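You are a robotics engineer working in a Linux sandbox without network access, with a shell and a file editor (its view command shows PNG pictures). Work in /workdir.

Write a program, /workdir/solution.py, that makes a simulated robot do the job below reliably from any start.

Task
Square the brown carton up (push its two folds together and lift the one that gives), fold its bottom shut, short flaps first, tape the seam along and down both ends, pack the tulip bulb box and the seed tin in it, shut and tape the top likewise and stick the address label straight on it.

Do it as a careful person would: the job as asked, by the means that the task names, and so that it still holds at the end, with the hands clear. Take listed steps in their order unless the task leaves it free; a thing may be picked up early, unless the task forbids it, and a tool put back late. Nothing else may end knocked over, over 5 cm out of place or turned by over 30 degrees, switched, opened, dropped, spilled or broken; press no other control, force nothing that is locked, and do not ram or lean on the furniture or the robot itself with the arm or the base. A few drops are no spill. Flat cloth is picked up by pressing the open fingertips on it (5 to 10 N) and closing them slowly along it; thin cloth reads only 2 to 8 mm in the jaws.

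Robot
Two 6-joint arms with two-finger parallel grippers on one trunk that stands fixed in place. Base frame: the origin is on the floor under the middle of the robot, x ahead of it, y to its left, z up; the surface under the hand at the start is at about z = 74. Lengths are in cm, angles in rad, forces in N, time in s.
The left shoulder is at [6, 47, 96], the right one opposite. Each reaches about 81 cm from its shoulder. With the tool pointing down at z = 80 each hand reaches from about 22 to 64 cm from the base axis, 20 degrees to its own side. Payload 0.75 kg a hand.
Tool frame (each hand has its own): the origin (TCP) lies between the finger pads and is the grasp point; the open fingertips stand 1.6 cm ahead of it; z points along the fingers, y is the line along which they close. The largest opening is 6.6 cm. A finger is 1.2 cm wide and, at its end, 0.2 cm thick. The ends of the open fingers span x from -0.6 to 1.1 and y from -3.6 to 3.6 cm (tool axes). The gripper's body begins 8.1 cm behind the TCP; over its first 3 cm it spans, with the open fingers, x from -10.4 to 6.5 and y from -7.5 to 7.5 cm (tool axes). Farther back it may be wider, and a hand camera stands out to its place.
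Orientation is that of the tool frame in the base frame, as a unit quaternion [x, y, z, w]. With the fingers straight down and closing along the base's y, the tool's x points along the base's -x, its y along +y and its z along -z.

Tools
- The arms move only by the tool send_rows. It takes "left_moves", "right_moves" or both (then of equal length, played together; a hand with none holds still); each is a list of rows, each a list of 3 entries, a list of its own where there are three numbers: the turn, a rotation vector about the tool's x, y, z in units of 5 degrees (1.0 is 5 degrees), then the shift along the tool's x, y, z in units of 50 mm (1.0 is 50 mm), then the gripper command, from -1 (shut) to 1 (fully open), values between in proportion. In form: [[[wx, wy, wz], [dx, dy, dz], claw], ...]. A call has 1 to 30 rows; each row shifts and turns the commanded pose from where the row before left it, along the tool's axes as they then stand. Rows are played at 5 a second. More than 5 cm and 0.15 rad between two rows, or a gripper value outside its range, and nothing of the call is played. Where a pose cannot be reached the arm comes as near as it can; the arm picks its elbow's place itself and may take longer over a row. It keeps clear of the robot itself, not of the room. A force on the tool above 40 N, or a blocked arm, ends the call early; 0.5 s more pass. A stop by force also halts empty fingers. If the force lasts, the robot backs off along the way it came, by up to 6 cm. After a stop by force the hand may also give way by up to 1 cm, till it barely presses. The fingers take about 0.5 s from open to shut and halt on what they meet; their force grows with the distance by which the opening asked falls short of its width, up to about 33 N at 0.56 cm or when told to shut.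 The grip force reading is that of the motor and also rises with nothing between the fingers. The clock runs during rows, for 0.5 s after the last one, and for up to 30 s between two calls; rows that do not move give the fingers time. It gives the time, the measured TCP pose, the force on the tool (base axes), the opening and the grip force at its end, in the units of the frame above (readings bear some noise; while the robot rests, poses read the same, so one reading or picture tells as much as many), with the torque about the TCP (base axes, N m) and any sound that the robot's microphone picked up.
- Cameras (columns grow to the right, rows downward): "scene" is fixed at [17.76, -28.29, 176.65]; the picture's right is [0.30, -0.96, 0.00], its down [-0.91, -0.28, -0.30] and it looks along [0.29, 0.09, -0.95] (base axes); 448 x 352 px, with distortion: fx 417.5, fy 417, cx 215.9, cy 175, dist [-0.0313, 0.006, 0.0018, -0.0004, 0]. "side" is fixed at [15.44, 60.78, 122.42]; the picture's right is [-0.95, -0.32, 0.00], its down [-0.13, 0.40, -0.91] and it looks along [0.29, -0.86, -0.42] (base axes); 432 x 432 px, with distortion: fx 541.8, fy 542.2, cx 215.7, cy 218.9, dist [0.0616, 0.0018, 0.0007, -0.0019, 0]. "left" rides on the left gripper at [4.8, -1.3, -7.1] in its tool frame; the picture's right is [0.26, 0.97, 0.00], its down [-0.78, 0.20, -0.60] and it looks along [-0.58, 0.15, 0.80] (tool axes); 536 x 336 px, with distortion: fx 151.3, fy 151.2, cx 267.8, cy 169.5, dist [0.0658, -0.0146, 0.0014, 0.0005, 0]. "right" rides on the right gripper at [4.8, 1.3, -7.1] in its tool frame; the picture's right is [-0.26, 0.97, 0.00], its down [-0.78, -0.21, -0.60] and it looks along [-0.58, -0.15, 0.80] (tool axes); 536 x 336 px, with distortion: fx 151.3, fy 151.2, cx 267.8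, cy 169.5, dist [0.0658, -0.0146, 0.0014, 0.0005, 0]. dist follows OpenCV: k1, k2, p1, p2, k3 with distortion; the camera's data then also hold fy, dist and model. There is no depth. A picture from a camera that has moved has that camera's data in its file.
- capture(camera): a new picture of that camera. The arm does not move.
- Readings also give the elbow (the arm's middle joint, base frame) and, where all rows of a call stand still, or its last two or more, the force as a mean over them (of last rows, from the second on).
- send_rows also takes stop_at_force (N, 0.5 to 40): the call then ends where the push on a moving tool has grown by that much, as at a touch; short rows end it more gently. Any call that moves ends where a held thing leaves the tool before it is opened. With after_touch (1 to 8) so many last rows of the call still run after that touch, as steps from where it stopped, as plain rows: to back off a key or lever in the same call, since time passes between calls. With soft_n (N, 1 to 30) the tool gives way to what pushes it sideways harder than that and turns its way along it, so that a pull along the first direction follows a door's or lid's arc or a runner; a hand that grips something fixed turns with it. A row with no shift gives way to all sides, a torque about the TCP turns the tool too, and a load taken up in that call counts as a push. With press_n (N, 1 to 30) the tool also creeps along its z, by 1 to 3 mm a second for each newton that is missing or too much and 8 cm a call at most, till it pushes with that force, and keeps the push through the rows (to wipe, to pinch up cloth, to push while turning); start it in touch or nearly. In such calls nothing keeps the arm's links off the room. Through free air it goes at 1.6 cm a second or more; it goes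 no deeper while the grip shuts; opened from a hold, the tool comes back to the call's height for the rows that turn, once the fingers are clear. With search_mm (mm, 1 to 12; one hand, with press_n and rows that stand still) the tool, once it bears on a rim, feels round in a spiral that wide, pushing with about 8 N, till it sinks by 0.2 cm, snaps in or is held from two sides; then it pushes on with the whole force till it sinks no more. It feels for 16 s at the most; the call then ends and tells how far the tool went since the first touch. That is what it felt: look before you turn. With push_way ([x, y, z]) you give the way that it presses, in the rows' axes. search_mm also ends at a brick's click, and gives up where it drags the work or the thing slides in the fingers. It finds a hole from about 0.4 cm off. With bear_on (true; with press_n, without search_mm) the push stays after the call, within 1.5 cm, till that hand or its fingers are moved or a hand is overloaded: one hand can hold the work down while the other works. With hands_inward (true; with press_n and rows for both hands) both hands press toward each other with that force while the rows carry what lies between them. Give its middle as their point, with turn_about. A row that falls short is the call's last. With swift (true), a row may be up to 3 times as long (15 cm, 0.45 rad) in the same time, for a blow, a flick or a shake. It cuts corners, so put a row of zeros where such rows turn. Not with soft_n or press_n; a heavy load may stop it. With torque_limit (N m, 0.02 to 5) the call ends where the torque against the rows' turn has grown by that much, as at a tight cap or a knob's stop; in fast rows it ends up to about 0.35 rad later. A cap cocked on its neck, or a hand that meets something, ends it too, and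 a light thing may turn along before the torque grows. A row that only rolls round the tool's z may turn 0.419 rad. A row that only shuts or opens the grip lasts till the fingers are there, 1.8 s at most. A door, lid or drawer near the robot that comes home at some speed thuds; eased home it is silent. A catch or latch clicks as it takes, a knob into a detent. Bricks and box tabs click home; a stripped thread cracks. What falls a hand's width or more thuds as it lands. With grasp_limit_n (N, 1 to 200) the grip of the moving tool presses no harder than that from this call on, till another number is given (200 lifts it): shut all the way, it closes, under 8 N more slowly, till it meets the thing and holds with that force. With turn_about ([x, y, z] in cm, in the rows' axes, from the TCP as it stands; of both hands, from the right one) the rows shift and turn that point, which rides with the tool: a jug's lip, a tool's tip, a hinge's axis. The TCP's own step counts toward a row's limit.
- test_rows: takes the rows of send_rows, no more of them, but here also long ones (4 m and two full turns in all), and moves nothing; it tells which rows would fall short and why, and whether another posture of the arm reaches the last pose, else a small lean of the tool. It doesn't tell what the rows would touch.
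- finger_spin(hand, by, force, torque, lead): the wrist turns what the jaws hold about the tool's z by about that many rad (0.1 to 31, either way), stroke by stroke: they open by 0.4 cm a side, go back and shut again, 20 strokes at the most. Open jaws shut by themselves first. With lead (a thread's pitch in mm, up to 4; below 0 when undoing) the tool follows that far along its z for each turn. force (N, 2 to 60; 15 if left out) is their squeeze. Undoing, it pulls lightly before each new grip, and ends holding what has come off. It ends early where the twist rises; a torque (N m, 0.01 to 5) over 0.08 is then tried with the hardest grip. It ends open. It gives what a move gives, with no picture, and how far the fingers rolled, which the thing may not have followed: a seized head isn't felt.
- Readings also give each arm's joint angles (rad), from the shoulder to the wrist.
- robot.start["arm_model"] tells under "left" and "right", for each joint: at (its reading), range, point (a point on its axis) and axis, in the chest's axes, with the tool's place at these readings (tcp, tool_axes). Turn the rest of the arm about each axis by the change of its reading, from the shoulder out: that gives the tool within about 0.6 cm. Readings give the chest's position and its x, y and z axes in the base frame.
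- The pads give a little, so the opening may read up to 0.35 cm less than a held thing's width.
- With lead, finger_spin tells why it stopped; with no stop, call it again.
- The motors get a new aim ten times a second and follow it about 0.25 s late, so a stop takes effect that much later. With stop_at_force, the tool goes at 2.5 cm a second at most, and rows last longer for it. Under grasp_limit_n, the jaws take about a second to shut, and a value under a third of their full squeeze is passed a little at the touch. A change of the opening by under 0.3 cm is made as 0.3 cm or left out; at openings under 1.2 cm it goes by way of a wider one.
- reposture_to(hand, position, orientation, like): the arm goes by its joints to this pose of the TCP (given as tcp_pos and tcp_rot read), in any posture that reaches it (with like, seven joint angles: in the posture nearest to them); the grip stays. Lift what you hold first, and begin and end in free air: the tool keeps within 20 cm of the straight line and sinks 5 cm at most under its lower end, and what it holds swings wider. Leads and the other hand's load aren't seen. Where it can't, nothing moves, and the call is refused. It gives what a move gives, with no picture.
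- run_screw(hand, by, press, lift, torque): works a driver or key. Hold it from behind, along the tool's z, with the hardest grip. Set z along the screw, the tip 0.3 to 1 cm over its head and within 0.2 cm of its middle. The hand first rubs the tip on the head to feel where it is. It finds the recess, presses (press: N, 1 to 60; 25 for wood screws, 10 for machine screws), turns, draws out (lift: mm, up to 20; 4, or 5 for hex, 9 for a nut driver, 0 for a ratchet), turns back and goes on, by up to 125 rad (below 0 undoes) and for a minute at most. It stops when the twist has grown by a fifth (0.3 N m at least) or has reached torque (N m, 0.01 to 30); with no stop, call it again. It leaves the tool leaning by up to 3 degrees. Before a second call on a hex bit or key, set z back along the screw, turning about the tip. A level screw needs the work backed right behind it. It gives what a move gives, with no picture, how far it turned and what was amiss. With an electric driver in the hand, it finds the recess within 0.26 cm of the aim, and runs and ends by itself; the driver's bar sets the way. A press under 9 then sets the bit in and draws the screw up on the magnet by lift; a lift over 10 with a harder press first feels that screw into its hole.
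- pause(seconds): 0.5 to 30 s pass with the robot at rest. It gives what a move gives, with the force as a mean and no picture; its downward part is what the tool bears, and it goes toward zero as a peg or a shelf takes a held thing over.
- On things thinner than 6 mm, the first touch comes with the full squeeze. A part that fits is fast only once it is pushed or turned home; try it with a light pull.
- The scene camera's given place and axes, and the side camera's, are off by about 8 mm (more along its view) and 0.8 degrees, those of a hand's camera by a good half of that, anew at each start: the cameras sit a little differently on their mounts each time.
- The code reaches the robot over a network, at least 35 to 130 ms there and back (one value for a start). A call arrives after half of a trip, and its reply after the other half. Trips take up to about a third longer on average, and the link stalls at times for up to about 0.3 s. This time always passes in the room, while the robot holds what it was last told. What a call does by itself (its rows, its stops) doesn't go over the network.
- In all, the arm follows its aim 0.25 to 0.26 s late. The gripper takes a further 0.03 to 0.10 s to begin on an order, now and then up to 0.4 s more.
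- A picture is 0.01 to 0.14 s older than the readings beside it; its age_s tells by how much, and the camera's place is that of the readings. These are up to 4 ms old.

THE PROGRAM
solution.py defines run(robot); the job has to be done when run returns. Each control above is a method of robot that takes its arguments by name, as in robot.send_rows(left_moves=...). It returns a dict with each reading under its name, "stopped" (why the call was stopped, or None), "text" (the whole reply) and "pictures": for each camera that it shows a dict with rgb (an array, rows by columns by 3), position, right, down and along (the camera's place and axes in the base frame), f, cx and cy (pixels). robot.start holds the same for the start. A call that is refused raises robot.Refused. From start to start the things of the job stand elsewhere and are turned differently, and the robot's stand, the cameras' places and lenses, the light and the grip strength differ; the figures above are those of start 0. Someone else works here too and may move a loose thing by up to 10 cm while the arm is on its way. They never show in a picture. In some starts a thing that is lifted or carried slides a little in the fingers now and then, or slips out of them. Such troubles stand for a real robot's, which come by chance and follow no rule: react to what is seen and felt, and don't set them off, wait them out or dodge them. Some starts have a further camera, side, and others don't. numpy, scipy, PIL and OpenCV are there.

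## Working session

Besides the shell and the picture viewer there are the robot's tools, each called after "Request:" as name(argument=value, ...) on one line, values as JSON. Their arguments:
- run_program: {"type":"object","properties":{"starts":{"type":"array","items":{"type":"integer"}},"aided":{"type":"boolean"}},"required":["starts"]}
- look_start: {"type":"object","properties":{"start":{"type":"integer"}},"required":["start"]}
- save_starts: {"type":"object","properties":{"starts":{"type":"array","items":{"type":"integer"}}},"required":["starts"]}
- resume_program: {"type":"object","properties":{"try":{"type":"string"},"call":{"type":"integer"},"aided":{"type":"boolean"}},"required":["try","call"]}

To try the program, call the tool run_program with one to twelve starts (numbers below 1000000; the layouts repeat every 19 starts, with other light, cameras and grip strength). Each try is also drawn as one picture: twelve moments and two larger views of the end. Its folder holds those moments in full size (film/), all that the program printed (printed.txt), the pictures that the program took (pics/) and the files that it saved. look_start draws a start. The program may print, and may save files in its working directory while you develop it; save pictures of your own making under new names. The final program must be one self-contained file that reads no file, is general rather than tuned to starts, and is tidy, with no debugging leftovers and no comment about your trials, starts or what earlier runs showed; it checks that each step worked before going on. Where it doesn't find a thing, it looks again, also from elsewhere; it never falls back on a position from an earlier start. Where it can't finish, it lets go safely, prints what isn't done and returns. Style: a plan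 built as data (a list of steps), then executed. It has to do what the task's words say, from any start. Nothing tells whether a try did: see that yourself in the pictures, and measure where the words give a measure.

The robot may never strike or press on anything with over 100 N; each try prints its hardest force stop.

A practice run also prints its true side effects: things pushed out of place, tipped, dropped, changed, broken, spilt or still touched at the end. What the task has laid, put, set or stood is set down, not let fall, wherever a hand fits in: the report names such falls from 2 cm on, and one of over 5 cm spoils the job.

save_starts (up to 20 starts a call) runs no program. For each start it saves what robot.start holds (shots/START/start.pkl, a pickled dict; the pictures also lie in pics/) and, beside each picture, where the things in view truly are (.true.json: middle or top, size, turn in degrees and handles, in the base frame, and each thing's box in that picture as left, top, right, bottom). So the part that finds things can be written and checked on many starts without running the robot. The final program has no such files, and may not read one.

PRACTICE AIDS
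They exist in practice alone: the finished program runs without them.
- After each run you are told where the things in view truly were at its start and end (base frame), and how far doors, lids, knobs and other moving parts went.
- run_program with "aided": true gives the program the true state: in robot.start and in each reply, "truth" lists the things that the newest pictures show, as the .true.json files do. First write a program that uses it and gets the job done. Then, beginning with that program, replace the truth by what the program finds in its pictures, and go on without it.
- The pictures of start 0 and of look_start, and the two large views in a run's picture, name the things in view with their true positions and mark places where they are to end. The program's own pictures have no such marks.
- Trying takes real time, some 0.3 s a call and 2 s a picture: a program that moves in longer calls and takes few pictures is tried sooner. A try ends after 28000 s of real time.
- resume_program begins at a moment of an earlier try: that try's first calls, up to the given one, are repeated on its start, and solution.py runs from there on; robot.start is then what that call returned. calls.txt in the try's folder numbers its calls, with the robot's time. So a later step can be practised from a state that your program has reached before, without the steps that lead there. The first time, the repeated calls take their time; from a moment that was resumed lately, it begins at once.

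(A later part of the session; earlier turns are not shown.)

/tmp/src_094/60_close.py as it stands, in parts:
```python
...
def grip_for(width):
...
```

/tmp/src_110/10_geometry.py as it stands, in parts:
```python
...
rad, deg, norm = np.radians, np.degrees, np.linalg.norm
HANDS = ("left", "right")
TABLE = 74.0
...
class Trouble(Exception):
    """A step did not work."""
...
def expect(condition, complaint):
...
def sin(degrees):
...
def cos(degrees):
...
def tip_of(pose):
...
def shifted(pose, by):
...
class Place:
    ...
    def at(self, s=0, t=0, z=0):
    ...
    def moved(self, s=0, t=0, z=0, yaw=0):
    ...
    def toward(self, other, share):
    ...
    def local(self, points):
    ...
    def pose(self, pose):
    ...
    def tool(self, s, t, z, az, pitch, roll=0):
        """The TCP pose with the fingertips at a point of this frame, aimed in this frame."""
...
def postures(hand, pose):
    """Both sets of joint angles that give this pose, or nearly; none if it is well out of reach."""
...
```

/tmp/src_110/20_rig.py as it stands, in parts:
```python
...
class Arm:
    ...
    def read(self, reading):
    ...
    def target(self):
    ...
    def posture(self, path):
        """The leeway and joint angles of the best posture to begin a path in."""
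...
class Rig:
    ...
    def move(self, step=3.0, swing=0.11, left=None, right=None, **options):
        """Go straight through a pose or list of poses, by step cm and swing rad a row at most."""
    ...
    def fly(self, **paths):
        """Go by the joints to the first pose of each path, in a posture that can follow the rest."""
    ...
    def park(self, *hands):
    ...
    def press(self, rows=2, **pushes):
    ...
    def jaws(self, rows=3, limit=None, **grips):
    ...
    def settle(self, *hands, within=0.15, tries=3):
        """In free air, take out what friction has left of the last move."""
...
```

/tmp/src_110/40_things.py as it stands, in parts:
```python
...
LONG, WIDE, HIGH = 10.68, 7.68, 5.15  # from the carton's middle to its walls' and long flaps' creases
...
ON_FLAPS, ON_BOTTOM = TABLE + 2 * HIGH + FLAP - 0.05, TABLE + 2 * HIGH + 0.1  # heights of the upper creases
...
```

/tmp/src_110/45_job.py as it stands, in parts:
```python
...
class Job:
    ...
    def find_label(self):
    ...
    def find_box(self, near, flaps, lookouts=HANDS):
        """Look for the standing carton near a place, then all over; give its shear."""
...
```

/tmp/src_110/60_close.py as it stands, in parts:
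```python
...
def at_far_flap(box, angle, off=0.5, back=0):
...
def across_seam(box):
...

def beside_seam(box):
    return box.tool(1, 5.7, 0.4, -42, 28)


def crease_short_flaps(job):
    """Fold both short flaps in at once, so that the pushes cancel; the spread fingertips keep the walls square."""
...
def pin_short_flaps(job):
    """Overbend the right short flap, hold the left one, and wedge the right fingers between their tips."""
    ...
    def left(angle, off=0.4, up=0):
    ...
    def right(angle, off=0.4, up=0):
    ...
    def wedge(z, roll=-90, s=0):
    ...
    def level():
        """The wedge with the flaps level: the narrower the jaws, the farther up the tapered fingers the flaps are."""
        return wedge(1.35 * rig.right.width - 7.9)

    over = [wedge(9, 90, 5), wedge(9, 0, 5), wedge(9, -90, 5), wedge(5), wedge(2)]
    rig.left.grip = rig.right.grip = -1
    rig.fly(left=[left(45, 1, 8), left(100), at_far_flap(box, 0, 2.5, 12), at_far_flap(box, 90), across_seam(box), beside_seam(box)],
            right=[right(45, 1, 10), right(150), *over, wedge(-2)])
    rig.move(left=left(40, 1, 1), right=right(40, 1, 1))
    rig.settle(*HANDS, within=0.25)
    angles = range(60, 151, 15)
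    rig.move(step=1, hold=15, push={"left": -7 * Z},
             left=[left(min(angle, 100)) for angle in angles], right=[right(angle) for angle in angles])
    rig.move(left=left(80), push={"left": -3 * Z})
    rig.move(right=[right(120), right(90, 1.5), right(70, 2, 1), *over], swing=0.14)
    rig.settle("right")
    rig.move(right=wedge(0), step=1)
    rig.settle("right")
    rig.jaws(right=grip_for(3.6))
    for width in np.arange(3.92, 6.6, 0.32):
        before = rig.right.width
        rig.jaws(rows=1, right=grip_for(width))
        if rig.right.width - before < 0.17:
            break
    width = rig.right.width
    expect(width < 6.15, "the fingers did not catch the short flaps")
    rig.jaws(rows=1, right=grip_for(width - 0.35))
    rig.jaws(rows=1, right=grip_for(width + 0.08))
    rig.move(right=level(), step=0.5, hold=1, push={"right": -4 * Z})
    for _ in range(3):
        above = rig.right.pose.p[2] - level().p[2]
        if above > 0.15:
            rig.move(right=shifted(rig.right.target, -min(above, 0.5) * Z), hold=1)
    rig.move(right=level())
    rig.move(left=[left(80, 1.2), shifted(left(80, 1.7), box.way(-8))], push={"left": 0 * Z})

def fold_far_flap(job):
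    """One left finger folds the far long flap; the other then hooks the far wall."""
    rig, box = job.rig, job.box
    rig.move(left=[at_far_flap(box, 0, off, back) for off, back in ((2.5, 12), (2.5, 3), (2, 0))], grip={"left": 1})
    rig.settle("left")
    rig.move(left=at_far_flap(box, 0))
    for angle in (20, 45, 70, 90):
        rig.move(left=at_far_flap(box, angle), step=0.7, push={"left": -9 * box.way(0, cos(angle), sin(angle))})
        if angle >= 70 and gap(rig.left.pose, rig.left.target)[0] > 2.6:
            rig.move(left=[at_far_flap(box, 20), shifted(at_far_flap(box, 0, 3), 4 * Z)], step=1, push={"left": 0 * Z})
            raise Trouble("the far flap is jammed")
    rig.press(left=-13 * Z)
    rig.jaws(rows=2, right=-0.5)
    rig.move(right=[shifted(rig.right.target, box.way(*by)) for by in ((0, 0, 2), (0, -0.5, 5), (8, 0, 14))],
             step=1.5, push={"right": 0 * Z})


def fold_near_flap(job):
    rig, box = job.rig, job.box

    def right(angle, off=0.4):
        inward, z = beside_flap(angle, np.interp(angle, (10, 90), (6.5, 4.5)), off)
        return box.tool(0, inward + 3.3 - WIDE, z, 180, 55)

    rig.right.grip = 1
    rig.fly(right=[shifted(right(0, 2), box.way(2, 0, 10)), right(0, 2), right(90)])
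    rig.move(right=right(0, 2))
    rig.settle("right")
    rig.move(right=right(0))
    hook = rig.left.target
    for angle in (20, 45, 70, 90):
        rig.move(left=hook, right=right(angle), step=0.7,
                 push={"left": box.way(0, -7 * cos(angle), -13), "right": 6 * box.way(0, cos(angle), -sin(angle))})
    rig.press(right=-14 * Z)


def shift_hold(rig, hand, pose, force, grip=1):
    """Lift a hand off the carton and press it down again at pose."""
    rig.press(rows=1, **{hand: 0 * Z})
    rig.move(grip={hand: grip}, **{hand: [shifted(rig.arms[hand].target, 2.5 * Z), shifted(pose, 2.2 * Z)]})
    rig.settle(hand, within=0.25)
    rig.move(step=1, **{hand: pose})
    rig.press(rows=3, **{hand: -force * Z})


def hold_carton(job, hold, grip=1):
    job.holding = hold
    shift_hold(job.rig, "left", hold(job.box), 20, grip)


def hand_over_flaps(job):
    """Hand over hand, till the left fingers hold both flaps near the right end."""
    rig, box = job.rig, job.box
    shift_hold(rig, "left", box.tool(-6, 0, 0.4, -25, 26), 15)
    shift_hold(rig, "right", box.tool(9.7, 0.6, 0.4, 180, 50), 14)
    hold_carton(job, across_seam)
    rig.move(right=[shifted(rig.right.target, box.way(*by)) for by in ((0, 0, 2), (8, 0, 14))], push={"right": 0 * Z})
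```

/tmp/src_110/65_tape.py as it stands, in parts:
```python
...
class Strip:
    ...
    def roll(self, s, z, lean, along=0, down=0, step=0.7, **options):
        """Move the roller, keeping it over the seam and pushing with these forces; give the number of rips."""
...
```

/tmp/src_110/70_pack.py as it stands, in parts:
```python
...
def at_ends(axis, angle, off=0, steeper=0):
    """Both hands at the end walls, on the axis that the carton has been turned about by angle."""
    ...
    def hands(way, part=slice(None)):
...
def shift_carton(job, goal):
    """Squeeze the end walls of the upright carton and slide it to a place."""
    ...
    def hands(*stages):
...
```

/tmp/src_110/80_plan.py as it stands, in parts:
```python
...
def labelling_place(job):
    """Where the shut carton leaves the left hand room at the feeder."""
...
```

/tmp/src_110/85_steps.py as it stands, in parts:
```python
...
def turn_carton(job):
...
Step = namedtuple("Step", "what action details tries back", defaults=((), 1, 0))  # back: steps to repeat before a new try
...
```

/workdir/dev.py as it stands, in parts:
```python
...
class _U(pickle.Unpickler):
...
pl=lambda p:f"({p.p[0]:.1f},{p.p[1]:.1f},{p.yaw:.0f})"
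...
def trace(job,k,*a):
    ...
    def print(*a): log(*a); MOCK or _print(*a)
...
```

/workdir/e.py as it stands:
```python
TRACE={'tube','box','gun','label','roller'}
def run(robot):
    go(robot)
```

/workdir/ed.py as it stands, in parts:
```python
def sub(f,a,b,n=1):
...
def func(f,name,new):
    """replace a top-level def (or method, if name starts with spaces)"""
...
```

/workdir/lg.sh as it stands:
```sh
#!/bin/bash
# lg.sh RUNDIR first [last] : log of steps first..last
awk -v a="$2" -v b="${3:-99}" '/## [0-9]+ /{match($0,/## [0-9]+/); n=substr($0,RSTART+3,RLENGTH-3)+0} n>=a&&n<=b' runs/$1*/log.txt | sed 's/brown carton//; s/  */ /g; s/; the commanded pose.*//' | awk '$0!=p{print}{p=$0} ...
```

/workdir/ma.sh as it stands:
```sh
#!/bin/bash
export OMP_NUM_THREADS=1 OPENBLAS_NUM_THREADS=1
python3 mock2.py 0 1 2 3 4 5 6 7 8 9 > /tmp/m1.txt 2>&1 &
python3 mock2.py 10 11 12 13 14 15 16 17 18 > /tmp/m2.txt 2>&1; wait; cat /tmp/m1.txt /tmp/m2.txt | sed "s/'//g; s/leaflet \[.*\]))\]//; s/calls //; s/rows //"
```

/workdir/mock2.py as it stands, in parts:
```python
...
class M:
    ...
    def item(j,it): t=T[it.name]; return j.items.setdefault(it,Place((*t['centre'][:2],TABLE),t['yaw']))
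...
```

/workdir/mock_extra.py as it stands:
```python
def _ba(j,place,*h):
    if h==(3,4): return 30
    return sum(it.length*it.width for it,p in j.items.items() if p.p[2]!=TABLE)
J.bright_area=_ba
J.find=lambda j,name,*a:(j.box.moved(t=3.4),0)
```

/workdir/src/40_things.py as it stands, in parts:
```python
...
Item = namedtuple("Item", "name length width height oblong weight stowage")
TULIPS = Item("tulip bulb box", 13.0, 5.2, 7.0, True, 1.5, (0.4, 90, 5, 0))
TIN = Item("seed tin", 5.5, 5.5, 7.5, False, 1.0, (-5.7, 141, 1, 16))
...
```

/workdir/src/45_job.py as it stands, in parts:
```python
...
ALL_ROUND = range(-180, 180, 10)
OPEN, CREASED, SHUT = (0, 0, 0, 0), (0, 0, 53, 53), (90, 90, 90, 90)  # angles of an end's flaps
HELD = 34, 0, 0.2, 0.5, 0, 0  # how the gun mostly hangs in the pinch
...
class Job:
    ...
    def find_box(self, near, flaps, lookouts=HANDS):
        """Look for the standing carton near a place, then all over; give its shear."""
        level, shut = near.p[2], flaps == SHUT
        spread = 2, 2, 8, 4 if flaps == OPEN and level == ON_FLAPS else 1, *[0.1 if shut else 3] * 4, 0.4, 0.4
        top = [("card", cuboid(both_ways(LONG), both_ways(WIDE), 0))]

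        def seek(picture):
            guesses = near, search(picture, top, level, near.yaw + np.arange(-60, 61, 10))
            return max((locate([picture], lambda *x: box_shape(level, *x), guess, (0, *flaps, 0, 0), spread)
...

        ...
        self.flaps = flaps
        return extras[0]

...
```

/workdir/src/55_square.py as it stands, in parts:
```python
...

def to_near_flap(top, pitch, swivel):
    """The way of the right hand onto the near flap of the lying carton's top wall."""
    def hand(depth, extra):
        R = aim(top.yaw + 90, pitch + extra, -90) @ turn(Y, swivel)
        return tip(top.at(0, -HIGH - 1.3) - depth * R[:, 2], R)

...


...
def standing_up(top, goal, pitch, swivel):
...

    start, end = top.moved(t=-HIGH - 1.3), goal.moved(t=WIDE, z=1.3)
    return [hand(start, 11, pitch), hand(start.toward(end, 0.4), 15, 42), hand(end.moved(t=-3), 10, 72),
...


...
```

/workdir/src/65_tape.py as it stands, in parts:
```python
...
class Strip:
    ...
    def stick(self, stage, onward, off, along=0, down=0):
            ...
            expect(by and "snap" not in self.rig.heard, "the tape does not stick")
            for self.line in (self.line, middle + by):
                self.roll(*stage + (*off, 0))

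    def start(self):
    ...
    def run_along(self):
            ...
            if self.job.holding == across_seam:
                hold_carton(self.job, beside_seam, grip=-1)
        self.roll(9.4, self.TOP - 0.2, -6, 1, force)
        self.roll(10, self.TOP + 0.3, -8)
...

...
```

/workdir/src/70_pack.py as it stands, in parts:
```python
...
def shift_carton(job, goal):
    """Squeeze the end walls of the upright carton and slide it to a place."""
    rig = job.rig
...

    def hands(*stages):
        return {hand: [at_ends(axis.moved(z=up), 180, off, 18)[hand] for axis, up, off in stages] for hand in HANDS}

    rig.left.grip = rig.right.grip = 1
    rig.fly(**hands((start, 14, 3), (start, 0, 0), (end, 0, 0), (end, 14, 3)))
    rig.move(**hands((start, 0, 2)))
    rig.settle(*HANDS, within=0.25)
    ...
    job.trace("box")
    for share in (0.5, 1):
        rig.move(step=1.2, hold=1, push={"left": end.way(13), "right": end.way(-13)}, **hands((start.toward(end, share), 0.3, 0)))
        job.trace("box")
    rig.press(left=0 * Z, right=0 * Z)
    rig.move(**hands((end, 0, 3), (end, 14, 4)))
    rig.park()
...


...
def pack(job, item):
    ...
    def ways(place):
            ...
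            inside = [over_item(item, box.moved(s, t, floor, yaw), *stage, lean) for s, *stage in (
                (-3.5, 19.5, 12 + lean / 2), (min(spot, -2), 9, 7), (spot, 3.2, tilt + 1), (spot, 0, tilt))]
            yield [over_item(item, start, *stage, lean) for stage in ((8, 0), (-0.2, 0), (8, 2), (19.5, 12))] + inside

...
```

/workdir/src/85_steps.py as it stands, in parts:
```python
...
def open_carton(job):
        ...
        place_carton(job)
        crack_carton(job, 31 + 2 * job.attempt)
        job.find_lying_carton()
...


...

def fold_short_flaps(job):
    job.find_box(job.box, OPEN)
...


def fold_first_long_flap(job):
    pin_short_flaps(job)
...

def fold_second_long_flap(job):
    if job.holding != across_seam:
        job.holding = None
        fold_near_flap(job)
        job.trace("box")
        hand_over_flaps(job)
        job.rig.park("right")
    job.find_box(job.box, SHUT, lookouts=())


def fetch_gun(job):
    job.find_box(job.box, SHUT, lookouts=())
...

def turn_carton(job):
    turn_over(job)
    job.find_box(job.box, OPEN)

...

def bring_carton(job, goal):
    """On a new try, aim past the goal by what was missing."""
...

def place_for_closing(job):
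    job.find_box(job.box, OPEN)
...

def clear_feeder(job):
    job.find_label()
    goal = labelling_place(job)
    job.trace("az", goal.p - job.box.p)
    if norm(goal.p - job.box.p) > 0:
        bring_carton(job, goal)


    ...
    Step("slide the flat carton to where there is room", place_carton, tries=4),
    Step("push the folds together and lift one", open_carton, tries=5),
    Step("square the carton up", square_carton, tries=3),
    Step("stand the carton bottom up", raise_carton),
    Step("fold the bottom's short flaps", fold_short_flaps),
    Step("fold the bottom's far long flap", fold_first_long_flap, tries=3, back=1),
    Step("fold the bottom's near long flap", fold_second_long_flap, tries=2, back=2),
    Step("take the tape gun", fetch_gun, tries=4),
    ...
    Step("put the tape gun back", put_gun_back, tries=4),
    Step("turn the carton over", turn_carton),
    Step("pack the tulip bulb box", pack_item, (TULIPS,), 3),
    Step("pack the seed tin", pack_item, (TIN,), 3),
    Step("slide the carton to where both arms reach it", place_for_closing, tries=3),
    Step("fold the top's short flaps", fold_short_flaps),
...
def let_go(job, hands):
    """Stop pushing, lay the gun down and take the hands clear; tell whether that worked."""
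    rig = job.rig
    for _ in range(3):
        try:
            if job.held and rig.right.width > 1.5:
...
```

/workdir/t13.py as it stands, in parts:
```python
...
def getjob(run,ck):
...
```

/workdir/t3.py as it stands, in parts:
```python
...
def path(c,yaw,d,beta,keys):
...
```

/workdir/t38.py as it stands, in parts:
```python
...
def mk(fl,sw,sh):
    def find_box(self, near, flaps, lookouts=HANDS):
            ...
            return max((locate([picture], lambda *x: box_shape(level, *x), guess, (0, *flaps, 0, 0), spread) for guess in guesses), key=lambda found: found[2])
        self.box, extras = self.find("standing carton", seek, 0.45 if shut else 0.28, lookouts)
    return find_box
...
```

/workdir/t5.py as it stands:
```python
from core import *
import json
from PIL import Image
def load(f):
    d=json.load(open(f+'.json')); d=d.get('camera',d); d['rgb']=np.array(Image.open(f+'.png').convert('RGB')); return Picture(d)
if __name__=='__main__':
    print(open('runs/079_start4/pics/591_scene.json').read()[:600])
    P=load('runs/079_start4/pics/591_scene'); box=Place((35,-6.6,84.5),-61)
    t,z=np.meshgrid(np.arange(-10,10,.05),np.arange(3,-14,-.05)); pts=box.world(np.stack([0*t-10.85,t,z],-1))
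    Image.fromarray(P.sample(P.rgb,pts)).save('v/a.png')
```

```bash
cd /workdir && cat > /tmp/p1.py <<'E'
from ed import *
sub('45','''OPEN, CREASED, SHUT = (0, 0, 0, 0), (0, 0, 53, 53), (90, 90, 90, 90)  # angles of an end's flaps''',
'''# Angles of an end's flaps: near, far, left and right.
OPEN, CREASED, STRAINED, AJAR, SHUT = (0, 0, 0, 0), (0, 0, 53, 53), (0, 12, 80, 80), (5, 50, 85, 85), (90, 90, 90, 90)''')
sub('45','''spread = 2, 2, 8, 4 if flaps == OPEN and level == ON_FLAPS else 1, *[0.1 if shut else 3] * 4, 0.4, 0.4''',
'''bends = [0.1] * 4 if shut else (20 if flaps == AJAR else 1.5, 5 + flaps[1], 3, 3)
        spread = 2, 2, 8, 8 if level == ON_FLAPS and not shut else 1, *bends, 0.12, 0.12''')
sub('45','0.45 if shut else 0.28','0.5 if shut else 0.55')
sub('60','return wedge(1.35 * rig.right.width - 7.9)\n','''return wedge(max(rig.right.width - 6.55, -2.45))

    def spread(z):
        """Open the jaws between the flaps' tips till they stall; tell whether they did."""
        rig.jaws(right=grip_for(3.6))
        rig.move(right=wedge(z), step=1)
        rig.settle("right")
        for width in np.arange(3.92, 6.6, 0.32):
            before = rig.right.width
            rig.jaws(rows=1, right=grip_for(width))
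            if rig.right.width - before < 0.17:
                break
        return rig.right.width < 5.9
''')
s=open('src/60_close.py').read()
a=s.index('    rig.move(right=wedge(0), step=1)'); b=s.index('    rig.jaws(rows=1, right=grip_for(width - 0.35))')
s=s[:a]+'''    expect(spread(0) or spread(-0.9), "the fingers did not catch the short flaps")
    width = rig.right.width
'''+s[b:]
open('src/60_close.py','w').write(s)
sub('60','rig.move(left=left(80), push','rig.move(left=left(82), push')
func('60','fold_far_flap','''
def fold_far_flap(job):
    """One left finger folds the far long flap; the other then hooks the far wall."""
    rig, box = job.rig, job.box

    def lag():
        return box.R.T @ (rig.left.pose.p - rig.left.target.p)

    rig.move(left=[at_far_flap(box, 0, off, back) for off, back in ((2.5, 12), (2.5, 3), (2, 0))], grip={"left": 1})
    rig.settle("left")
    rig.move(left=at_far_flap(box, 0))
    job.flaps = STRAINED
    for angle in (20, 45, 70, 90):
        rig.move(left=at_far_flap(box, angle), step=0.7, push={"left": -9 * box.way(0, cos(angle), sin(angle))})
        if lag()[1] > 0.9:  # a short flap that stands too high is in the way
            sink = np.clip(box.local(tip_of(rig.right.pose))[2] + 2.7, 0, 0.45)
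            job.trace("az", angle, lag(), sink)
            rig.move(right=shifted(rig.right.target, -sink * Z), hold=4)
        if norm(lag()) > (2.8 if angle < 70 else 2):
            rig.move(left=rig.left.pose, step=1, push={"left": 0 * Z})
            rig.move(left=shifted(rig.left.target, box.way(-4, 0, 8)), step=1.5)
            raise Trouble("the far flap did not fold")
    job.flaps = AJAR
    rig.press(left=-13 * Z)
    rig.jaws(rows=2, right=-0.5)
    rig.move(right=[shifted(rig.right.target, box.way(*by)) for by in ((0, 0, 2), (0, -0.5, 5), (8, 0, 14))],
             step=1.5, push={"right": 0 * Z})


def catch_far_flap(job):
    """Press the folded far flap down again."""
    rig, way = job.rig, [at_far_flap(job.box, angle) for angle in (20, 45, 70, 90)]
    rig.left.grip = 1
    rig.fly(left=[shifted(way[0], 6 * Z), *way, across_seam(job.box), beside_seam(job.box)])
    rig.move(left=way, step=1, push={"left": -5 * Z})
    rig.press(left=-13 * Z)
''')
sub('60','def fold_near_flap(job):\n','def fold_near_flap(job, force):\n')
sub('60','''box.way(0, -7 * cos(angle), -13), "right": 6 * box.way''','''box.way(0, -1.2 * force * cos(angle), -13), "right": force * box.way''')
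func('60','shift_hold','''
def shift_hold(rig, hand, way, force, grip=1):
    """Lift a hand off the carton, take it over the poses of way, and press it down at the last."""
    rig.press(rows=1, **{hand: 0 * Z})
    rig.move(grip={hand: grip}, **{hand: [shifted(pose, 2.3 * Z) for pose in (rig.arms[hand].target, *way)]})
    rig.settle(hand, within=0.25)
    rig.move(step=1, **{hand: way[-1]})
    rig.press(rows=3, **{hand: -force * Z})
''')
func('60','hold_carton','')
sub('60','box.tool(-6, 0, 0.4, -25, 26), 15)','[box.tool(-6, 0, 0.4, -25, 26)], 15)')
sub('60','box.tool(9.7, 0.6, 0.4, 180, 50), 14)','[box.tool(9.7, 0.6, 0.4, 180, 50)], 14)')
sub('60','hold_carton(job, across_seam)','shift_hold(rig, "left", [across_seam(box)], 20)')
sub('60','def beside_seam(box):','''def round_gun(box):
    return box.tool(5.5, 9.5, 0.4, -18, 28)


def beside_seam(box):''')
sub('65','''                hold_carton(self.job, beside_seam, grip=-1)
''','''                self.job.holding = beside_seam
                shift_hold(self.rig, "left", [round_gun(self.box), beside_seam(self.box)], 20, grip=-1)
''')
sub('65','''            for self.line in (self.line, middle + by):
                self.roll(*stage + (*off, 0))
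''','''            if self.roll(*stage + (*off, 0)):
                self.roll(*stage, along, down)
                return
            self.line = middle + by
            self.roll(*stage + (*off, 0))
''')
sub('40','(0.4, 90, 5, 0)','(-0.3, 90, 5, 0)')
sub('70','''(-3.5, 19.5, 12 + lean / 2), (min(spot, -2), 9, 7), (spot, 3.2, tilt + 1), (spot, 0, tilt))]''',
'''(-3.5, 19.5, 12 + lean / 2), (min(spot - 0.7, -2), 9, 7), (spot - 0.4, 3.2, tilt + 1), (spot, 0, tilt))]''')
sub('70','"""Squeeze the end walls of the upright carton and slide it to a place."""','"""Squeeze the end walls, which squares the carton, and take it to a place just clear of the table."""')
sub('70','''    rig = job.rig
    start, end = (place.moved(z=1.3 - HIGH) for place in (job.box, goal))
''','''    rig, lift = job.rig, 1.2 if goal.p[2] == ON_FLAPS else 0.3
    start, end = (place.moved(z=1.3 - HIGH) for place in (job.box, goal))
''')
sub('70','''    for share in (0.5, 1):
        rig.move(step=1.2, hold=1, push={"left": end.way(13), "right": end.way(-13)}, **hands((start.toward(end, share), 0.3, 0)))
        job.trace("box")
''','''    for share, up in ((0, lift), (0.5, lift), (1, lift), (1, 0)):
        axis = start.toward(end, share)
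        rig.move(step=1.2 if up else 0.4, hold=1, push={"left": axis.way(13), "right": axis.way(-13)}, **hands((axis, up, 0)))
    job.trace("box")
''')
sub('55','''def to_near_flap(top, pitch, swivel):''','''def pinch_offset(swivel):
    """How far from the crease the fingertips stay, so that the swivelled hand's body keeps off the flap's edge."""
    return np.interp(abs(swivel), (12, 30), (1.3, 3.7))


def to_near_flap(top, pitch, swivel):''')
sub('55','top.at(0, -HIGH - 1.3)','top.at(0, -HIGH - pinch_offset(swivel))')
sub('55','top.moved(t=-HIGH - 1.3), goal.moved(t=WIDE, z=1.3)','top.moved(t=-HIGH - pinch_offset(swivel)), goal.moved(t=WIDE, z=pinch_offset(swivel))')
func('85','bring_carton','')
func('85','fold_short_flaps','''
def bring_carton(job, stage, within=2):
    """Shift the carton till it stands square at its place for a stage; on a new try, aim past that by what was missing."""
    goal = job.places[stage]
    for attempt in range(4):
        shear = job.find_box(job.box, job.flaps)
        off = max(norm(goal.p - job.box.p), abs(goal.yaw - job.box.yaw) / 3)
        if max(off - within, abs(shear) / 2 - 2) < max(attempt - 1, 0):
            return
        expect(attempt < 3, "the carton did not come along")
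        shift_carton(job, goal.toward(job.box, -0.7 * (attempt > 0 and off < 4)))


def fold_short_flaps(job, stage):
    bring_carton(job, stage, 3)
    crease_short_flaps(job)
    job.rig.park()
    job.find_box(job.box, CREASED)
''')
func('85','fold_first_long_flap','''
def fold_first_long_flap(job, stage):
    bring_carton(job, stage, 3.5)
    if job.flaps == AJAR:
        catch_far_flap(job)
    else:
        pin_short_flaps(job)
        job.trace("box")
        fold_far_flap(job)
    job.trace("box")
''')
func('85','fold_second_long_flap','''
def fold_second_long_flap(job):
    holding, job.holding, job.flaps = job.holding, None, AJAR
    if holding != across_seam:
        fold_near_flap(job, 0 if holding else 6)
        job.trace("box")
        hand_over_flaps(job)
        job.rig.park("right")
    job.find_box(job.box, SHUT, lookouts=())
    job.holding = across_seam
''')
sub('85','''def turn_carton(job):
''','''def turn_carton(job):
    bring_carton(job, "bottom", 3.5 - 2.5 * job.attempt)
''')
func('85','place_for_closing','')
func('85','clear_feeder','''
def clear_feeder(job):
    job.find_label()
    job.places["labelling"] = labelling_place(job)
    job.trace("az", job.places["labelling"].p - job.box.p)
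    bring_carton(job, "labelling", 1.8)
''')
sub('85','''short flaps", fold_short_flaps),
    Step("fold the bottom's far long flap", fold_first_long_flap, tries=3, back=1),
    Step("fold the bottom's near long flap", fold_second_long_flap, tries=2, back=2),''','''short flaps", fold_short_flaps, ("bottom",), 2),
    Step("fold the bottom's far long flap", fold_first_long_flap, ("bottom",), 4),
    Step("fold the bottom's near long flap", fold_second_long_flap, tries=3, back=1),''')
sub('85','''short flaps", fold_short_flaps),
    Step("fold the top's far long flap", fold_first_long_flap, tries=3, back=1),
    Step("fold the top's near long flap", fold_second_long_flap, tries=2, back=2),''','''short flaps", fold_short_flaps, ("top",), 2),
    Step("fold the top's far long flap", fold_first_long_flap, ("top",), 4),
    Step("fold the top's near long flap", fold_second_long_flap, tries=3, back=1),''')
sub('85','place_for_closing, tries=3)','bring_carton, ("top",), 2)')
sub('85','turn_carton),','turn_carton, tries=2),')
sub('85','open_carton, tries=5','open_carton, tries=8')
sub('85','31 + 2 * job.attempt','31 + 2 * min(job.attempt, 3)')
E
python3 -c "
import sys; sys.path.insert(0,'/workdir'); exec(open('/tmp/p1.py').read())" && grep -n "find_box" mock2.py | cut -c1-200; for s in 37 49; do W=170 ./lg.sh 107_start$s 17 17 | sed 's/[a-z]*B=90//g'; done
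```

```text
74:    J.find_box=box; ns['PLAN'][0]=ns['PLAN'][0]._replace(action=lambda j:j.rig.park())
## 17 slide the carton to where both arms reach it
 see standing carton (36.6,-3.1,-69) [-0.7 1.2 0.4 -0.7 1.3 0. 0. ] m=0.43 #477 | wall [-0.5 7.1 -5.2] 0.3
 l tip [32.7 7. 80.5] err [-0.03 0.2 -0.31] [ 0.3 0.6 -0. ] F [-7. 15. 2.] w 6.36
 r tip [ 40.6 -13.2 80.6] err [ 0.06 -0.07 -0.28] [ 0. -0.3 -0.5] F [ 6. -13. -2.] w 6.57
    leftW=88  c=[35.8 -3.1 79.2] yaw=-71 ez=0.00 a=[0. 0. 1.]
 l tip [33.2 2.9 80.8] err [ 0.55 0.79 -0.62] [1.1 0.2 0.4] F [-7. 17. 4.] w 6.36
 r tip [ 42.6 -16.6 80.9] err [ 0.22 0.2 -0.04] [ 0.4 -0.1 -0.1] F [ 1. -13. 2.] w 6.57
    leftW=88  c=[37.6 -6.4 79.2] yaw=-67 ez=0.00 a=[0. 0. 1.]
 l tip [33.8 -1.2 80.8] err [ 0.07 0.67 -0.58] [ 1. 0.3 -0. ] F [-9. 16. 3.] w 6.36
 r tip [ 44.7 -20. 80.8] err [ 0.18 0.37 -0.09] [ 0.4 -0.1 -0.2] F [ 0. -12. 2.] w 6.57
    leftW=88  c=[39.4 -9.6 79.2] yaw=-63 ez=0.00 a=[0. 0. 1.]
 see standing carton (40.0,-10.0,-63) [-1.2 2. -0.4 3.5 2.6 0. 0. ] m=0.45 #499 | wall [-0.7 7.3 -5.2] -0.8
== 18 call 499 t 802
## 17 slide the carton to where both arms reach it
 see standing carton (32.4,-5.7,-80) [-1.5 2. -1.6 -2.9 1.6 0. 0. ] m=0.43 #481 | wall [-0.5 7.6 -5.2] -0.0
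 l tip [30.6 5. 80.6] err [ 0. 0.29 -0.41] [ 0.8 -0.2 0.6] F [-4. 16. 2.] w 6.36
 r tip [ 34.3 -16.4 80.6] err [0.29 0.07 0.2 ] [-0.1 -1.4 0.1] F [ 2. -14. -2.] w 6.55
    leftW=88  c=[32.2 -5.4 79.2] yaw=-81 ez=0.00 a=[0. 0. 1.]
 l tip [31. 1.8 80.9] err [ 0.44 0.77 -0.68] [ 1.2 -0.1 0.7] F [-6. 19. 3.] w 6.36
 r tip [ 36.2 -19.3 80.8] err [-0.04 0.38 -0.18] [-0.1 -0.2 0.5] F [ 0. -14. 2.] w 6.55
    leftW=88  c=[33. -8.2 79.2] yaw=-77 ez=0.00 a=[0. 0. 1.]
 l tip [31.4 -1.5 80.8] err [-0.07 0.54 -0.52] [1.1 0.1 0.4] F [-6. 18. 3.] w 6.36
 r tip [ 38.1 -22.2 80.8] err [ 0.2 0.44 -0.08] [-0.1 -0.4 0.2] F [ -0. -13. 2.] w 6.55
    leftW=88  c=[ 34. -11.3 79.2] yaw=-73 ez=0.00 a=[0. 0. 1.]
 see standing carton (34.3,-11.7,-73) [-1.1 0.8 -0.9 -2.6 2.6 0. 0. ] m=0.41 #503 | wall [-0.6 7.6 -5.2] -0.4
== 18 call 503 t 789
```

```bash
cd /workdir && python3 - <<'E'
from ed import *
sub('70','rig, lift = job.rig, 1.2 if goal.p[2] == ON_FLAPS else 0.3','rig, weight = job.rig, 1 + sum(item.weight for item, place in job.items.items() if place.p[2] > TABLE)')
sub('70','((0, lift), (0.5, lift), (1, lift), (1, 0))','((0, 1), (0.5, 1), (1, 1), (1, -0.1))')
sub('70','''step=1.2 if up else 0.4, hold=1, push={"left": axis.way(13), "right": axis.way(-13)}, **hands((axis, up, 0)))''',
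'''step=1.2 if up > 0 else 0.4, hold=1, **hands((axis, up, 0)),
                 push={"left": axis.way(13, 0, up * weight / 2), "right": axis.way(-13, 0, up * weight / 2)})''')
E
grep -n "def box" -A3 mock2.py | cut -c1-200; cat >> mock_extra.py <<'E'
def _fb(j,near,flaps,lookouts=(),o=J.find_box):
    o(j,near,flaps)
    if os.environ.get('OFF') and not hasattr(j,'_o'): j._o=1; j.box=j.box.moved(*eval(os.environ['OFF']))
    return 0
J.find_box=_fb
E
python3 mk.py e.py; OFF="(-3,-1,0,-12)" ./ma.sh | cut -c1-220
```

```text
73:    def box(j,near,*a,**k): j.box=near; j.flaps=a[0]; return 0
74-    J.find_box=box; ns['PLAN'][0]=ns['PLAN'][0]._replace(action=lambda j:j.rig.park())
75-    if os.path.exists('mock_extra.py'): exec(open('mock_extra.py').read(),{**globals(),'J':J})
76-for A in sys.argv[1:]:
0 274 1975 12s {7.stand_carton r stand: 0.5, 8.shift_carton l room6: 0.02} Trouble with fold the bottoms far long flap: the fingers did not catch the short flaps Trouble with fold the bottoms far long flap: the fingers d
1 274 1991 12s {7.stand_carton r stand: 0.6, 8.shift_carton l room6: 0.02} Trouble with fold the bottoms far long flap: the fingers did not catch the short flaps Trouble with fold the bottoms far long flap: the fingers d
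2 275 1962 13s {8.shift_carton l room6: -0.01} Trouble with fold the bottoms far long flap: the fingers did not catch the short flaps Trouble with fold the bottoms far long flap: the fingers did not catch the short flaps
3 275 2000 13s {7.stand_carton r stand: 0.5, 8.shift_carton l room6: 0.02} Trouble with fold the bottoms far long flap: the fingers did not catch the short flaps Trouble with fold the bottoms far long flap: the fingers d
4 260 1906 13s {7.stand_carton r stand: 0.5, 8.shift_carton l room6: 0.02} Trouble with fold the bottoms far long flap: the fingers did not catch the short flaps Trouble with fold the bottoms far long flap: the fingers d
5 274 1969 14s {8.shift_carton l room6: 0.02} Trouble with fold the bottoms far long flap: the fingers did not catch the short flaps Trouble with fold the bottoms far long flap: the fingers did not catch the short flaps 
6 275 1965 14s {7.stand_carton r stand: 0.3, 8.shift_carton l room6: 0.02} Trouble with fold the bottoms far long flap: the fingers did not catch the short flaps Trouble with fold the bottoms far long flap: the fingers d
7 275 2013 14s {8.shift_carton l room6: 0.02} Trouble with fold the bottoms far long flap: the fingers did not catch the short flaps Trouble with fold the bottoms far long flap: the fingers did not catch the short flaps 
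8 275 1982 13s {7.stand_carton r stand: 0.5, 8.shift_carton l room6: 0.02} Trouble with fold the bottoms far long flap: the fingers did not catch the short flaps Trouble with fold the bottoms far long flap: the fingers d
9 261 1920 12s {7.stand_carton r stand: 0.6, 8.shift_carton l room6: 0.02} Trouble with fold the bottoms far long flap: the fingers did not catch the short flaps Trouble with fold the bottoms far long flap: the fingers d
10 275 2001 13s {8.shift_carton l room6: 0.02} Trouble with fold the bottoms far long flap: the fingers did not catch the short flaps Trouble with fold the bottoms far long flap: the fingers did not catch the short flaps
11 275 1986 12s {2.carry l feeder: -0.1, 8.shift_carton l room6: -0.01} Trouble with fold the bottoms far long flap: the fingers did not catch the short flaps Trouble with fold the bottoms far long flap: the fingers did 
12 274 1967 13s {8.shift_carton l room6: 0.02} Trouble with fold the bottoms far long flap: the fingers did not catch the short flaps Trouble with fold the bottoms far long flap: the fingers did not catch the short flaps
13 110 805 11s {6.overbend_carton l feeder: 0.1} Trouble with fold the bottoms short flaps: the left hand cannot work at [ 28.   3. 103.] Trouble with fold the bottoms short flaps: the left hand cannot work at [ 28.   3.
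14 274 1997 12s {7.stand_carton r stand: 0.3, 8.shift_carton l room6: 0.02} Trouble with fold the bottoms far long flap: the fingers did not catch the short flaps Trouble with fold the bottoms far long flap: the fingers 
15 273 2047 14s {8.shift_carton l room6: 0.02} Trouble with fold the bottoms far long flap: the fingers did not catch the short flaps Trouble with fold the bottoms far long flap: the fingers did not catch the short flaps
16 260 1933 13s {8.shift_carton l room6: 0.02} Trouble with fold the bottoms far long flap: the fingers did not catch the short flaps Trouble with fold the bottoms far long flap: the fingers did not catch the short flaps
17 275 1981 14s {6.overbend_carton l feeder: 0.1, 8.shift_carton l room6: 0.02} Trouble with fold the bottoms far long flap: the fingers did not catch the short flaps Trouble with fold the bottoms far long flap: the fing
18 261 1950 13s {8.shift_carton l room6: 0.02} Trouble with fold the bottoms far long flap: the fingers did not catch the short flaps Trouble with fold the bottoms far long flap: the fingers did not catch the short flaps
```

```bash
cd /workdir && grep -n "pin_short" mock2.py | cut -c1-220; sed -i "s/'pin_short_flaps'/'spread'/" mock2.py; grep -n "JOINT_LOW\|JOINT_HIGH" src/10_geometry.py | head -3; sed -n 20,42p mock2.py | cut -c1-210
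```

```text
35:                s.l[h+'_gripper_width']=min(max(3.3*(g+1),s.floor(h)),4.4 if 'pin_short' in (where() or [''])[0] else 9)
155:JOINT_LOW = vec(-3.054, -1.815, 0.35, -3.054, -1.832, -3.054)
156:JOINT_HIGH = vec(3.054, 1.221, 3.106, 3.054, 2.199, 3.054)
209:    return q - vec(0, np.clip(lift, 0, min(0.7, q[1] - JOINT_LOW[1] - 0.1)), 0, 0, 0, 0)
    def load(s,last,truth,sent=None):
        s.l=dict(last); s.l.pop('pictures',0); s.l.pop('truth',0); s.l.update(stopped=None,text='',right_finger_force=float(os.environ.get('G',32))); s.truth=list(truth.values()); s.start['truth']=s.truth
        s.q={h:np.delete(s.l[h+'_joint angles'],2)*JOINT_SIGN[h] for h in HANDS}; s.p=sent or {h:forward(h,s.q[h]) for h in HANDS}
    def warn(s,what,d):
        w=where(); k=f"{s.step}.{w[0].split(':')[0] if w else ''} {what}"; s.near[k]=round(min(float(d),s.near.get(k,9)),2 if 'room' in what else 1)
    def send_rows(s,**k):
        for i in range(max(len(k.get(h+'_moves',[])) for h in HANDS)):
          C={}
          for h in HANDS:
            for w,d,g in k.get(h+'_moves',[])[i:i+1]:
                assert norm(d)<=1.0001 and norm(w)*rad(5)<=0.1501 and abs(g)<=1,(w,d,g)
                p,R=s.p[h]; s.p[h]=Pose(p+R@np.array(d)*5,R@rot(np.array(w)*rad(5))); q=inverse(h,s.p[h],s.q[h]); s.rows+=1
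                if np.abs(q-s.q[h]).max()>0.45: s.warn(h[0]+' jump room',-np.abs(q-s.q[h]).max())
                s.q[h]=q
                if room(q)<0.02: s.warn(h[0]+' room'+str(np.argmin(np.r_[np.minimum(q-JOINT_LOW,JOINT_HIGH-q),abs(q[4])-0.1])),room(q))
                s.l[h+'_gripper_width']=min(max(3.3*(g+1),s.floor(h)),4.4 if 'pin_short' in (where() or [''])[0] else 9)
                j=s.job
                if j and j.label and j.gun and j.leaflet is not None:
                    C[h]=c=cloud(h,s.q[h],s.l[h+'_gripper_width']); c[:,2]+=max(0,74-c[:,2].min()); B={'stand':[STAND],'leaflet':j.leaflet}; w=(where() or [''])[0].split(':')[0]
                    if h=='right' and j.rig.right.lever.any(): g=np.vstack([drum(12.4,2.5,(-2.5,2.5),5.5),drum(23.45,-3.27,(-2.6,2.6),1.25)]); c=np.vstack([c,(g@j.held.R.T+j.held.p)@s.p[h].R.T+s.p[h].p])
                    if w!='take_label': B['feeder']=feeder_blocks(j.label)
                    else: B['feeder']=feeder_blocks(j.label)[:1]; B['box']=[Block(j.box,both_ways(LONG+0.2),both_ways(WIDE+0.2),(-11,0.3))]
                    if w not in('take_gun','return_gun') and j.held is None: B['gun']=gun_blocks(j.gun)
```

```bash
cd /workdir && sed -i "s/4.4 if 'pin_short' in (where() or \[''\])\[0\] else 9/4.4 if 'pin_short' in str(where()) or 'spread' in str(where()) else 9/" mock2.py && python3 - <<'E'
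from ed import *
sub('70','''    def hands(*stages):
        return {hand: [at_ends(axis.moved(z=up), 180, off, 18)[hand] for axis, up, off in stages] for hand in HANDS}

    rig.left.grip = rig.right.grip = 1
    rig.fly(**hands((start, 14, 3), (start, 0, 0), (end, 0, 0), (end, 14, 3)))
''','''    def way(hand, angle, stages):
        return [at_ends(axis.moved(z=up), angle, off, 18)[hand] for axis, up, off in stages]

    def hands(*stages):
        return {hand: way(hand, rolls[hand], stages) for hand in HANDS}

    whole = (start, 12, 3), (start, 0, 0), (end, 0, 0), (end, 12, 3)
    rolls = {hand: max((180, -180), key=lambda angle: min(rig.arms[hand].posture(way(hand, angle, whole))[0], 0.1)) for hand in HANDS}
    rig.left.grip = rig.right.grip = 1
    rig.fly(**hands(*whole))
''')
sub('70','(end, 14, 4)))','(end, 12, 4)))')
E
cat > /tmp/q.py <<'E'
from t13 import *
j=getjob('107_start32',8); print({k:pl(v) for k,v in j.places.items()},pl(j.box))
for B in (j.places['bottom'],j.places['bottom'].moved(-3,-1,0,-12),j.places['bottom'].moved(0,0,0,12),j.places['top']):
  for st in (0,10,18,28):
    print(pl(B),st,[[ [np.round(q[3:],1) for q in postures('left',at_ends(B.moved(z=1.3-HIGH+up),a,0,st)['left'])] for up in (0,12)] for a in (180,)])
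E
cp /tmp/q.py q.py; python3 q.py | sed 's/array//g; s/  */ /g'
```

```text
{'gun': '(26.1,-62.8,10)', 'flat': '(32.0,-10.0,-71)', 'bottom': '(30.9,-14.7,-76)', 'packing': '(28.7,-6.4,-87)', 'top': '(31.6,-13.3,-79)'} (29.1,-12.2,-83)
(30.9,-14.7,-76) 0 [[[([-2.9, 0.8, -3. ]), ([ 0.2, -0.8, 0.2])], [([-2.8, 0.5, 3.1]), ([ 0.3, -0.5, -0. ])]]]
(30.9,-14.7,-76) 10 [[[([-3. , 0.5, -2.9]), ([ 0.1, -0.5, 0.2])], [([-2.7, 0.2, 3. ]), ([ 0.4, -0.2, -0.1])]]]
(30.9,-14.7,-76) 18 [[[([-3.1, 0.3, -2.9]), ([ 0. , -0.3, 0.3])], [([-0.2, 0.1, 0.5]), ([ 3. , -0.1, -2.7])]]]
(30.9,-14.7,-76) 28 [[[([ 2. , 0.1, -1.7]), ([-1.2, -0.1, 1.5])], [([0.2, 0.3, 0.1]), ([-2.9, -0.3, -3. ])]]]
(29.2,-12.0,-88) 0 [[[([-2.4, 0.9, 3.1]), ([ 0.7, -0.9, -0.1])], [([-2.2, 0.7, 2.7]), ([ 1. , -0.7, -0.4])]]]
(29.2,-12.0,-88) 10 [[[([-2.4, 0.7, 3. ]), ([ 0.7, -0.7, -0.1])], [([-1.9, 0.4, 2.4]), ([ 1.3, -0.4, -0.8])]]]
(29.2,-12.0,-88) 18 [[[([-2.3, 0.4, 2.9]), ([ 0.8, -0.4, -0.3])], [([-1.4, 0.3, 1.9]), ([ 1.8, -0.3, -1.3])]]]
(29.2,-12.0,-88) 28 [[[([-1.8, 0.2, 2.3]), ([ 1.3, -0.2, -0.8])], [([-0.6, 0.4, 1.1]), ([ 2.6, -0.4, -2.1])]]]
(30.9,-14.7,-64) 0 [[[([ 2.8, 0.8, -2.7]), ([-0.3, -0.8, 0.4])], [([ 2.6, 0.5, -2.5]), ([-0.5, -0.5, 0.7])]]]
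(30.9,-14.7,-64) 10 [[[([ 2.6, 0.6, -2.5]), ([-0.5, -0.6, 0.6])], [([ 2. , 0.3, -1.9]), ([-1.1, -0.3, 1.3])]]]
(30.9,-14.7,-64) 18 [[[([ 2.3, 0.4, -2.2]), ([-0.9, -0.4, 1. ])], [([ 1.3, 0.3, -1.1]), ([-1.9, -0.3, 2. ])]]]
(30.9,-14.7,-64) 28 [[[([ 1.5, 0.3, -1.4]), ([-1.7, -0.3, 1.7])], [([ 0.7, 0.5, -0.6]), ([-2.4, -0.5, 2.5])]]]
(31.6,-13.3,-79) 0 [[[([-2.8, 1. , -3. ]), ([ 0.3, -1. , 0.2])], [([-2.7, 0.7, -3.1]), ([ 0.4, -0.7, 0. ])]]]
(31.6,-13.3,-79) 10 [[[([-2.9, 0.7, -3. ]), ([ 0.3, -0.7, 0.2])], [([-2.7, 0.4, 3.1]), ([ 0.5, -0.4, -0.1])]]]
(31.6,-13.3,-79) 18 [[[([-2.9, 0.5, -3. ]), ([ 0.2, -0.5, 0.2])], [([-2.5, 0.2, 2.9]), ([ 0.6, -0.2, -0.2])]]]
(31.6,-13.3,-79) 28 [[[([-3. , 0.2, -2.9]), ([ 0.1, -0.2, 0.3])], [([-0.3, 0.1, 0.7]), ([ 2.9, -0.1, -2.5])]]]
```

```bash
cd /workdir && python3 - <<'E'
from ed import *
func('70','shift_carton','''
def shift_carton(job, goal):
    """Squeeze the end walls, which squares the carton, and take it to a place just clear of the table."""
    rig, weight = job.rig, 1 + sum(item.weight for item, place in job.items.items() if place.p[2] > TABLE)
    start, end = (place.moved(z=1.3 - HIGH) for place in (job.box, goal))
    steeper = 5 if goal.p[2] == ON_FLAPS else 18

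    def hands(*stages):
        return {hand: [at_ends(axis.moved(z=up), 180, off, steeper)[hand] for axis, up, off in stages] for hand in HANDS}

    rig.left.grip = rig.right.grip = 1
    rig.fly(**hands((start, 12, 3), (start, 0, 0), (end, 0, 0), (end, 12, 3)))
    rig.move(**hands((start, 0, 2)))
    rig.settle(*HANDS, within=0.25)
    rig.move(step=0.8, **hands((start, 0, 0)))
    rig.press(rows=3, left=start.way(13), right=start.way(-13))
    for share, up in ((0, 1), (0.5, 1), (1, 1), (1, -0.1)):
        axis = start.toward(end, share)
        rig.move(step=1.2 if up > 0 else 0.4, hold=1, **hands((axis, up, 0)),
                 push={"left": axis.way(13, 0, up * weight / 2), "right": axis.way(-13, 0, up * weight / 2)})
    job.trace("box")
    rig.press(left=0 * Z, right=0 * Z)
    rig.move(**hands((end, 0, 3), (end, 12, 4)))
    rig.park()
    job.box = goal
''')
E
python3 mk.py e.py; OFF="(-3,-1,0,-12)" ./ma.sh | cut -c1-200
```

```text
0 442 3166 17s {7.stand_carton r stand: 0.5, 25.take_label l box: -0.1}
1 442 3179 18s {7.stand_carton r stand: 0.6, 25.take_label l box: 0.3}
2 443 3097 18s {25.take_label l box: 0.4}
3 443 3167 17s {7.stand_carton r stand: 0.5}
4 428 3075 17s {7.stand_carton r stand: 0.5, 14.go r gun: 0.4}
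5 459 3270 18s {}
6 443 3134 18s {7.stand_carton r stand: 0.3}
7 443 3177 16s {}
8 443 3145 15s {7.stand_carton r stand: 0.5}
9 429 3107 14s {7.stand_carton r stand: 0.6}
10 444 3174 18s {}
11 460 3298 18s {2.carry l feeder: -0.1, 14.go l stand: 0.7}
12 442 3131 18s {}
13 454 3155 17s {6.overbend_carton l feeder: 0.1, 10.shift_hold l room1: 0.01, 10.shift_hold l room2: 0.01, 12.shift_hold l room2: 0.01, 12.shift_hold l room1: 0.01, 17.shift_carton l stand: 0.7, 19.f
14 443 3203 17s {7.stand_carton r stand: 0.3}
15 441 3228 18s {}
16 428 3110 17s {14.go l stand: 0.6, 14.turn_over l stand: 0.6}
17 443 3085 16s {6.overbend_carton l feeder: 0.1, 14.go l feeder: -0.1, 14.turn_over l feeder: 0.0, 25.take_label l stand: -0.7}
18 446 3244 15s {}
```

```bash
cd /workdir; grep -A1 "^13 " /tmp/m2.txt | head -1 | cut -c150-600; W=120 ./lg.sh 107_start50 5 5 | sed 's/ \[[-0-9. ]*\] F/ F/; s/ w 0.0//; s/| c=.*//' | head -48
```

```text
 0.01, '12.shift_hold l room1': 0.01, '17.shift_carton l stand': 0.7, '19.fold_far_flap l room2': 0.01, '19.fold_far_flap l feeder': 0.3, '20.fold_near_flap l feeder': 0.3, '20.shift_hold l feeder': 0.3, '20.shift_hold l room1': 0.01, '22.shift_hold l room1': 0.01, '22.tape_seam l room1': 0.01}
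## 5 push the folds together and lift one
 see lying carton (36.0,-9.8,-99) [1.4] m=0.93 #113 
 [ 122 ["stopped in row 11 (left hand): the force on the tool changed by as much as was asked
 [ 125 ["stopped in row 8 (right hand): the force on the tool changed by as much as was asked
 l tip [36.4 -9.2 73.8] err [0.09 0.02 0.1 ] F [ 2. 14. 4.]
 r tip [ 30.5 -45.8 74.1] err [0.17 0.68 0.41] F [ -3. -19. -2.]
 l tip [36.1 -9.2 73.8] err [0.68 0.56 0. ] F [-2. 18. -0.]
 r tip [ 30.9 -43.3 82.2] err [ 0.41 -0.07 0.69] F [ -2. -13. -0.]
 l tip [36.1 -9.2 73.8] err [ 0.76 0.78 -0.02] F [-0. 16. 3.]
 r tip [ 30.9 -43.3 82.2] err [0.5 0.19 0.88] F [ -1. -11. 1.]
 see lying carton (33.5,-10.6,-94) [1.] m=0.96 #143 
Trouble with 'push the folds together and lift one': the fold did not give
## 5 push the folds together and lift one
 see lying carton (33.5,-10.6,-94) [1.2] m=0.96 #148 
 [ 157 ["stopped in row 10 (left hand): the force on the tool changed by as much as was asked
 [ 160 ["stopped in row 8 (right hand): the force on the tool changed by as much as was asked
 l tip [33.8 -9.9 73.9] err [ 0.14 0.31 -0.11] F [-1. 19. 5.]
 r tip [ 30.9 -46.8 74. ] err [0.56 0.89 0.55] F [ -2. -22. -2.]
 l tip [33.6 -9.9 73.9] err [ 0.34 0.46 -0.06] F [-1. 17. 1.]
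 r tip [ 31.1 -44.3 82.2] err [ 0.72 -0.24 0.85] F [ -2. -14. 0.]
 l tip [33.6 -9.9 73.9] err [ 0.44 0.58 -0.04] F [-0. 15. -2.]
 r tip [ 31.1 -44.3 82.2] err [ 0.83 -0.05 1.12] F [ -1. -13. 2.]
 see lying carton (31.3,-11.1,-90) [0.7] m=0.98 #178 
Trouble with 'push the folds together and lift one': the fold did not give
## 5 push the folds together and lift one
 see lying carton (31.3,-11.1,-90) [0.9] m=0.97 #183 
 see lying carton (36.8,-10.1,-101) [1.3] m=0.93 #198 
 [ 207 ["stopped in row 8 (left hand): the force on the tool changed by as much as was asked
 [ 210 ["stopped in row 8 (right hand): the force on the tool changed by as much as was asked
 l tip [36.8 -9. 73.8] err [0.71 0.53 0.01] F [ 2. 15. 0.]
 r tip [ 29.8 -45.4 74.1] err [0.52 1.22 0.44] F [ -4. -17. -2.]
 l tip [37. -9. 73.8] err [0.82 0.63 0.14] F [-0. 13. 0.]
 r tip [ 30.3 -42.9 82.2] err [ 0.45 -0.13 0.64] F [ -2. -11. -2.]
 l tip [37. -9. 73.8] err [1.55 0.9 0.1 ] F [ 3. 10. -2.]
 r tip [ 30.3 -42.9 82.2] err [0.62 0.39 0.92] F [ -2. -10. 1.]
 see lying carton (35.2,-10.6,-96) [1.3] m=0.98 #228 
Trouble with 'push the folds together and lift one': the fold did not give
## 5 push the folds together and lift one
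 see lying carton (35.2,-10.6,-96) [1.4] m=0.98 #233 
 [ 242 ["stopped in row 11 (left hand): the force on the tool changed by as much as was asked
 [ 245 ["stopped in row 8 (right hand): the force on the tool changed by as much as was asked
 l tip [35.7 -9.8 73.9] err [0.11 0.25 0.02] F [ 1. 17. 4.]
 r tip [ 31.1 -46.6 74. ] err [0.34 0.94 0.46] F [ -3. -22. -2.]
 l tip [35.3 -9.8 73.9] err [ 0.86 0.63 -0.02] F [7. 5. 4.]
 r tip [ 31.4 -44.1 82.2] err [ 0.47 -0.02 0.68] F [ -2. -11. -1.]
 l tip [35.3 -9.8 73.9] err [ 0.84 0.72 -0.06] F [2. 8. 1.]
 r tip [ 31.4 -44.1 82.2] err [0.59 0.13 0.97] F [-2. -9. 0.]
 see lying carton (33.1,-10.9,-93) [1.] m=0.98 #263 
```

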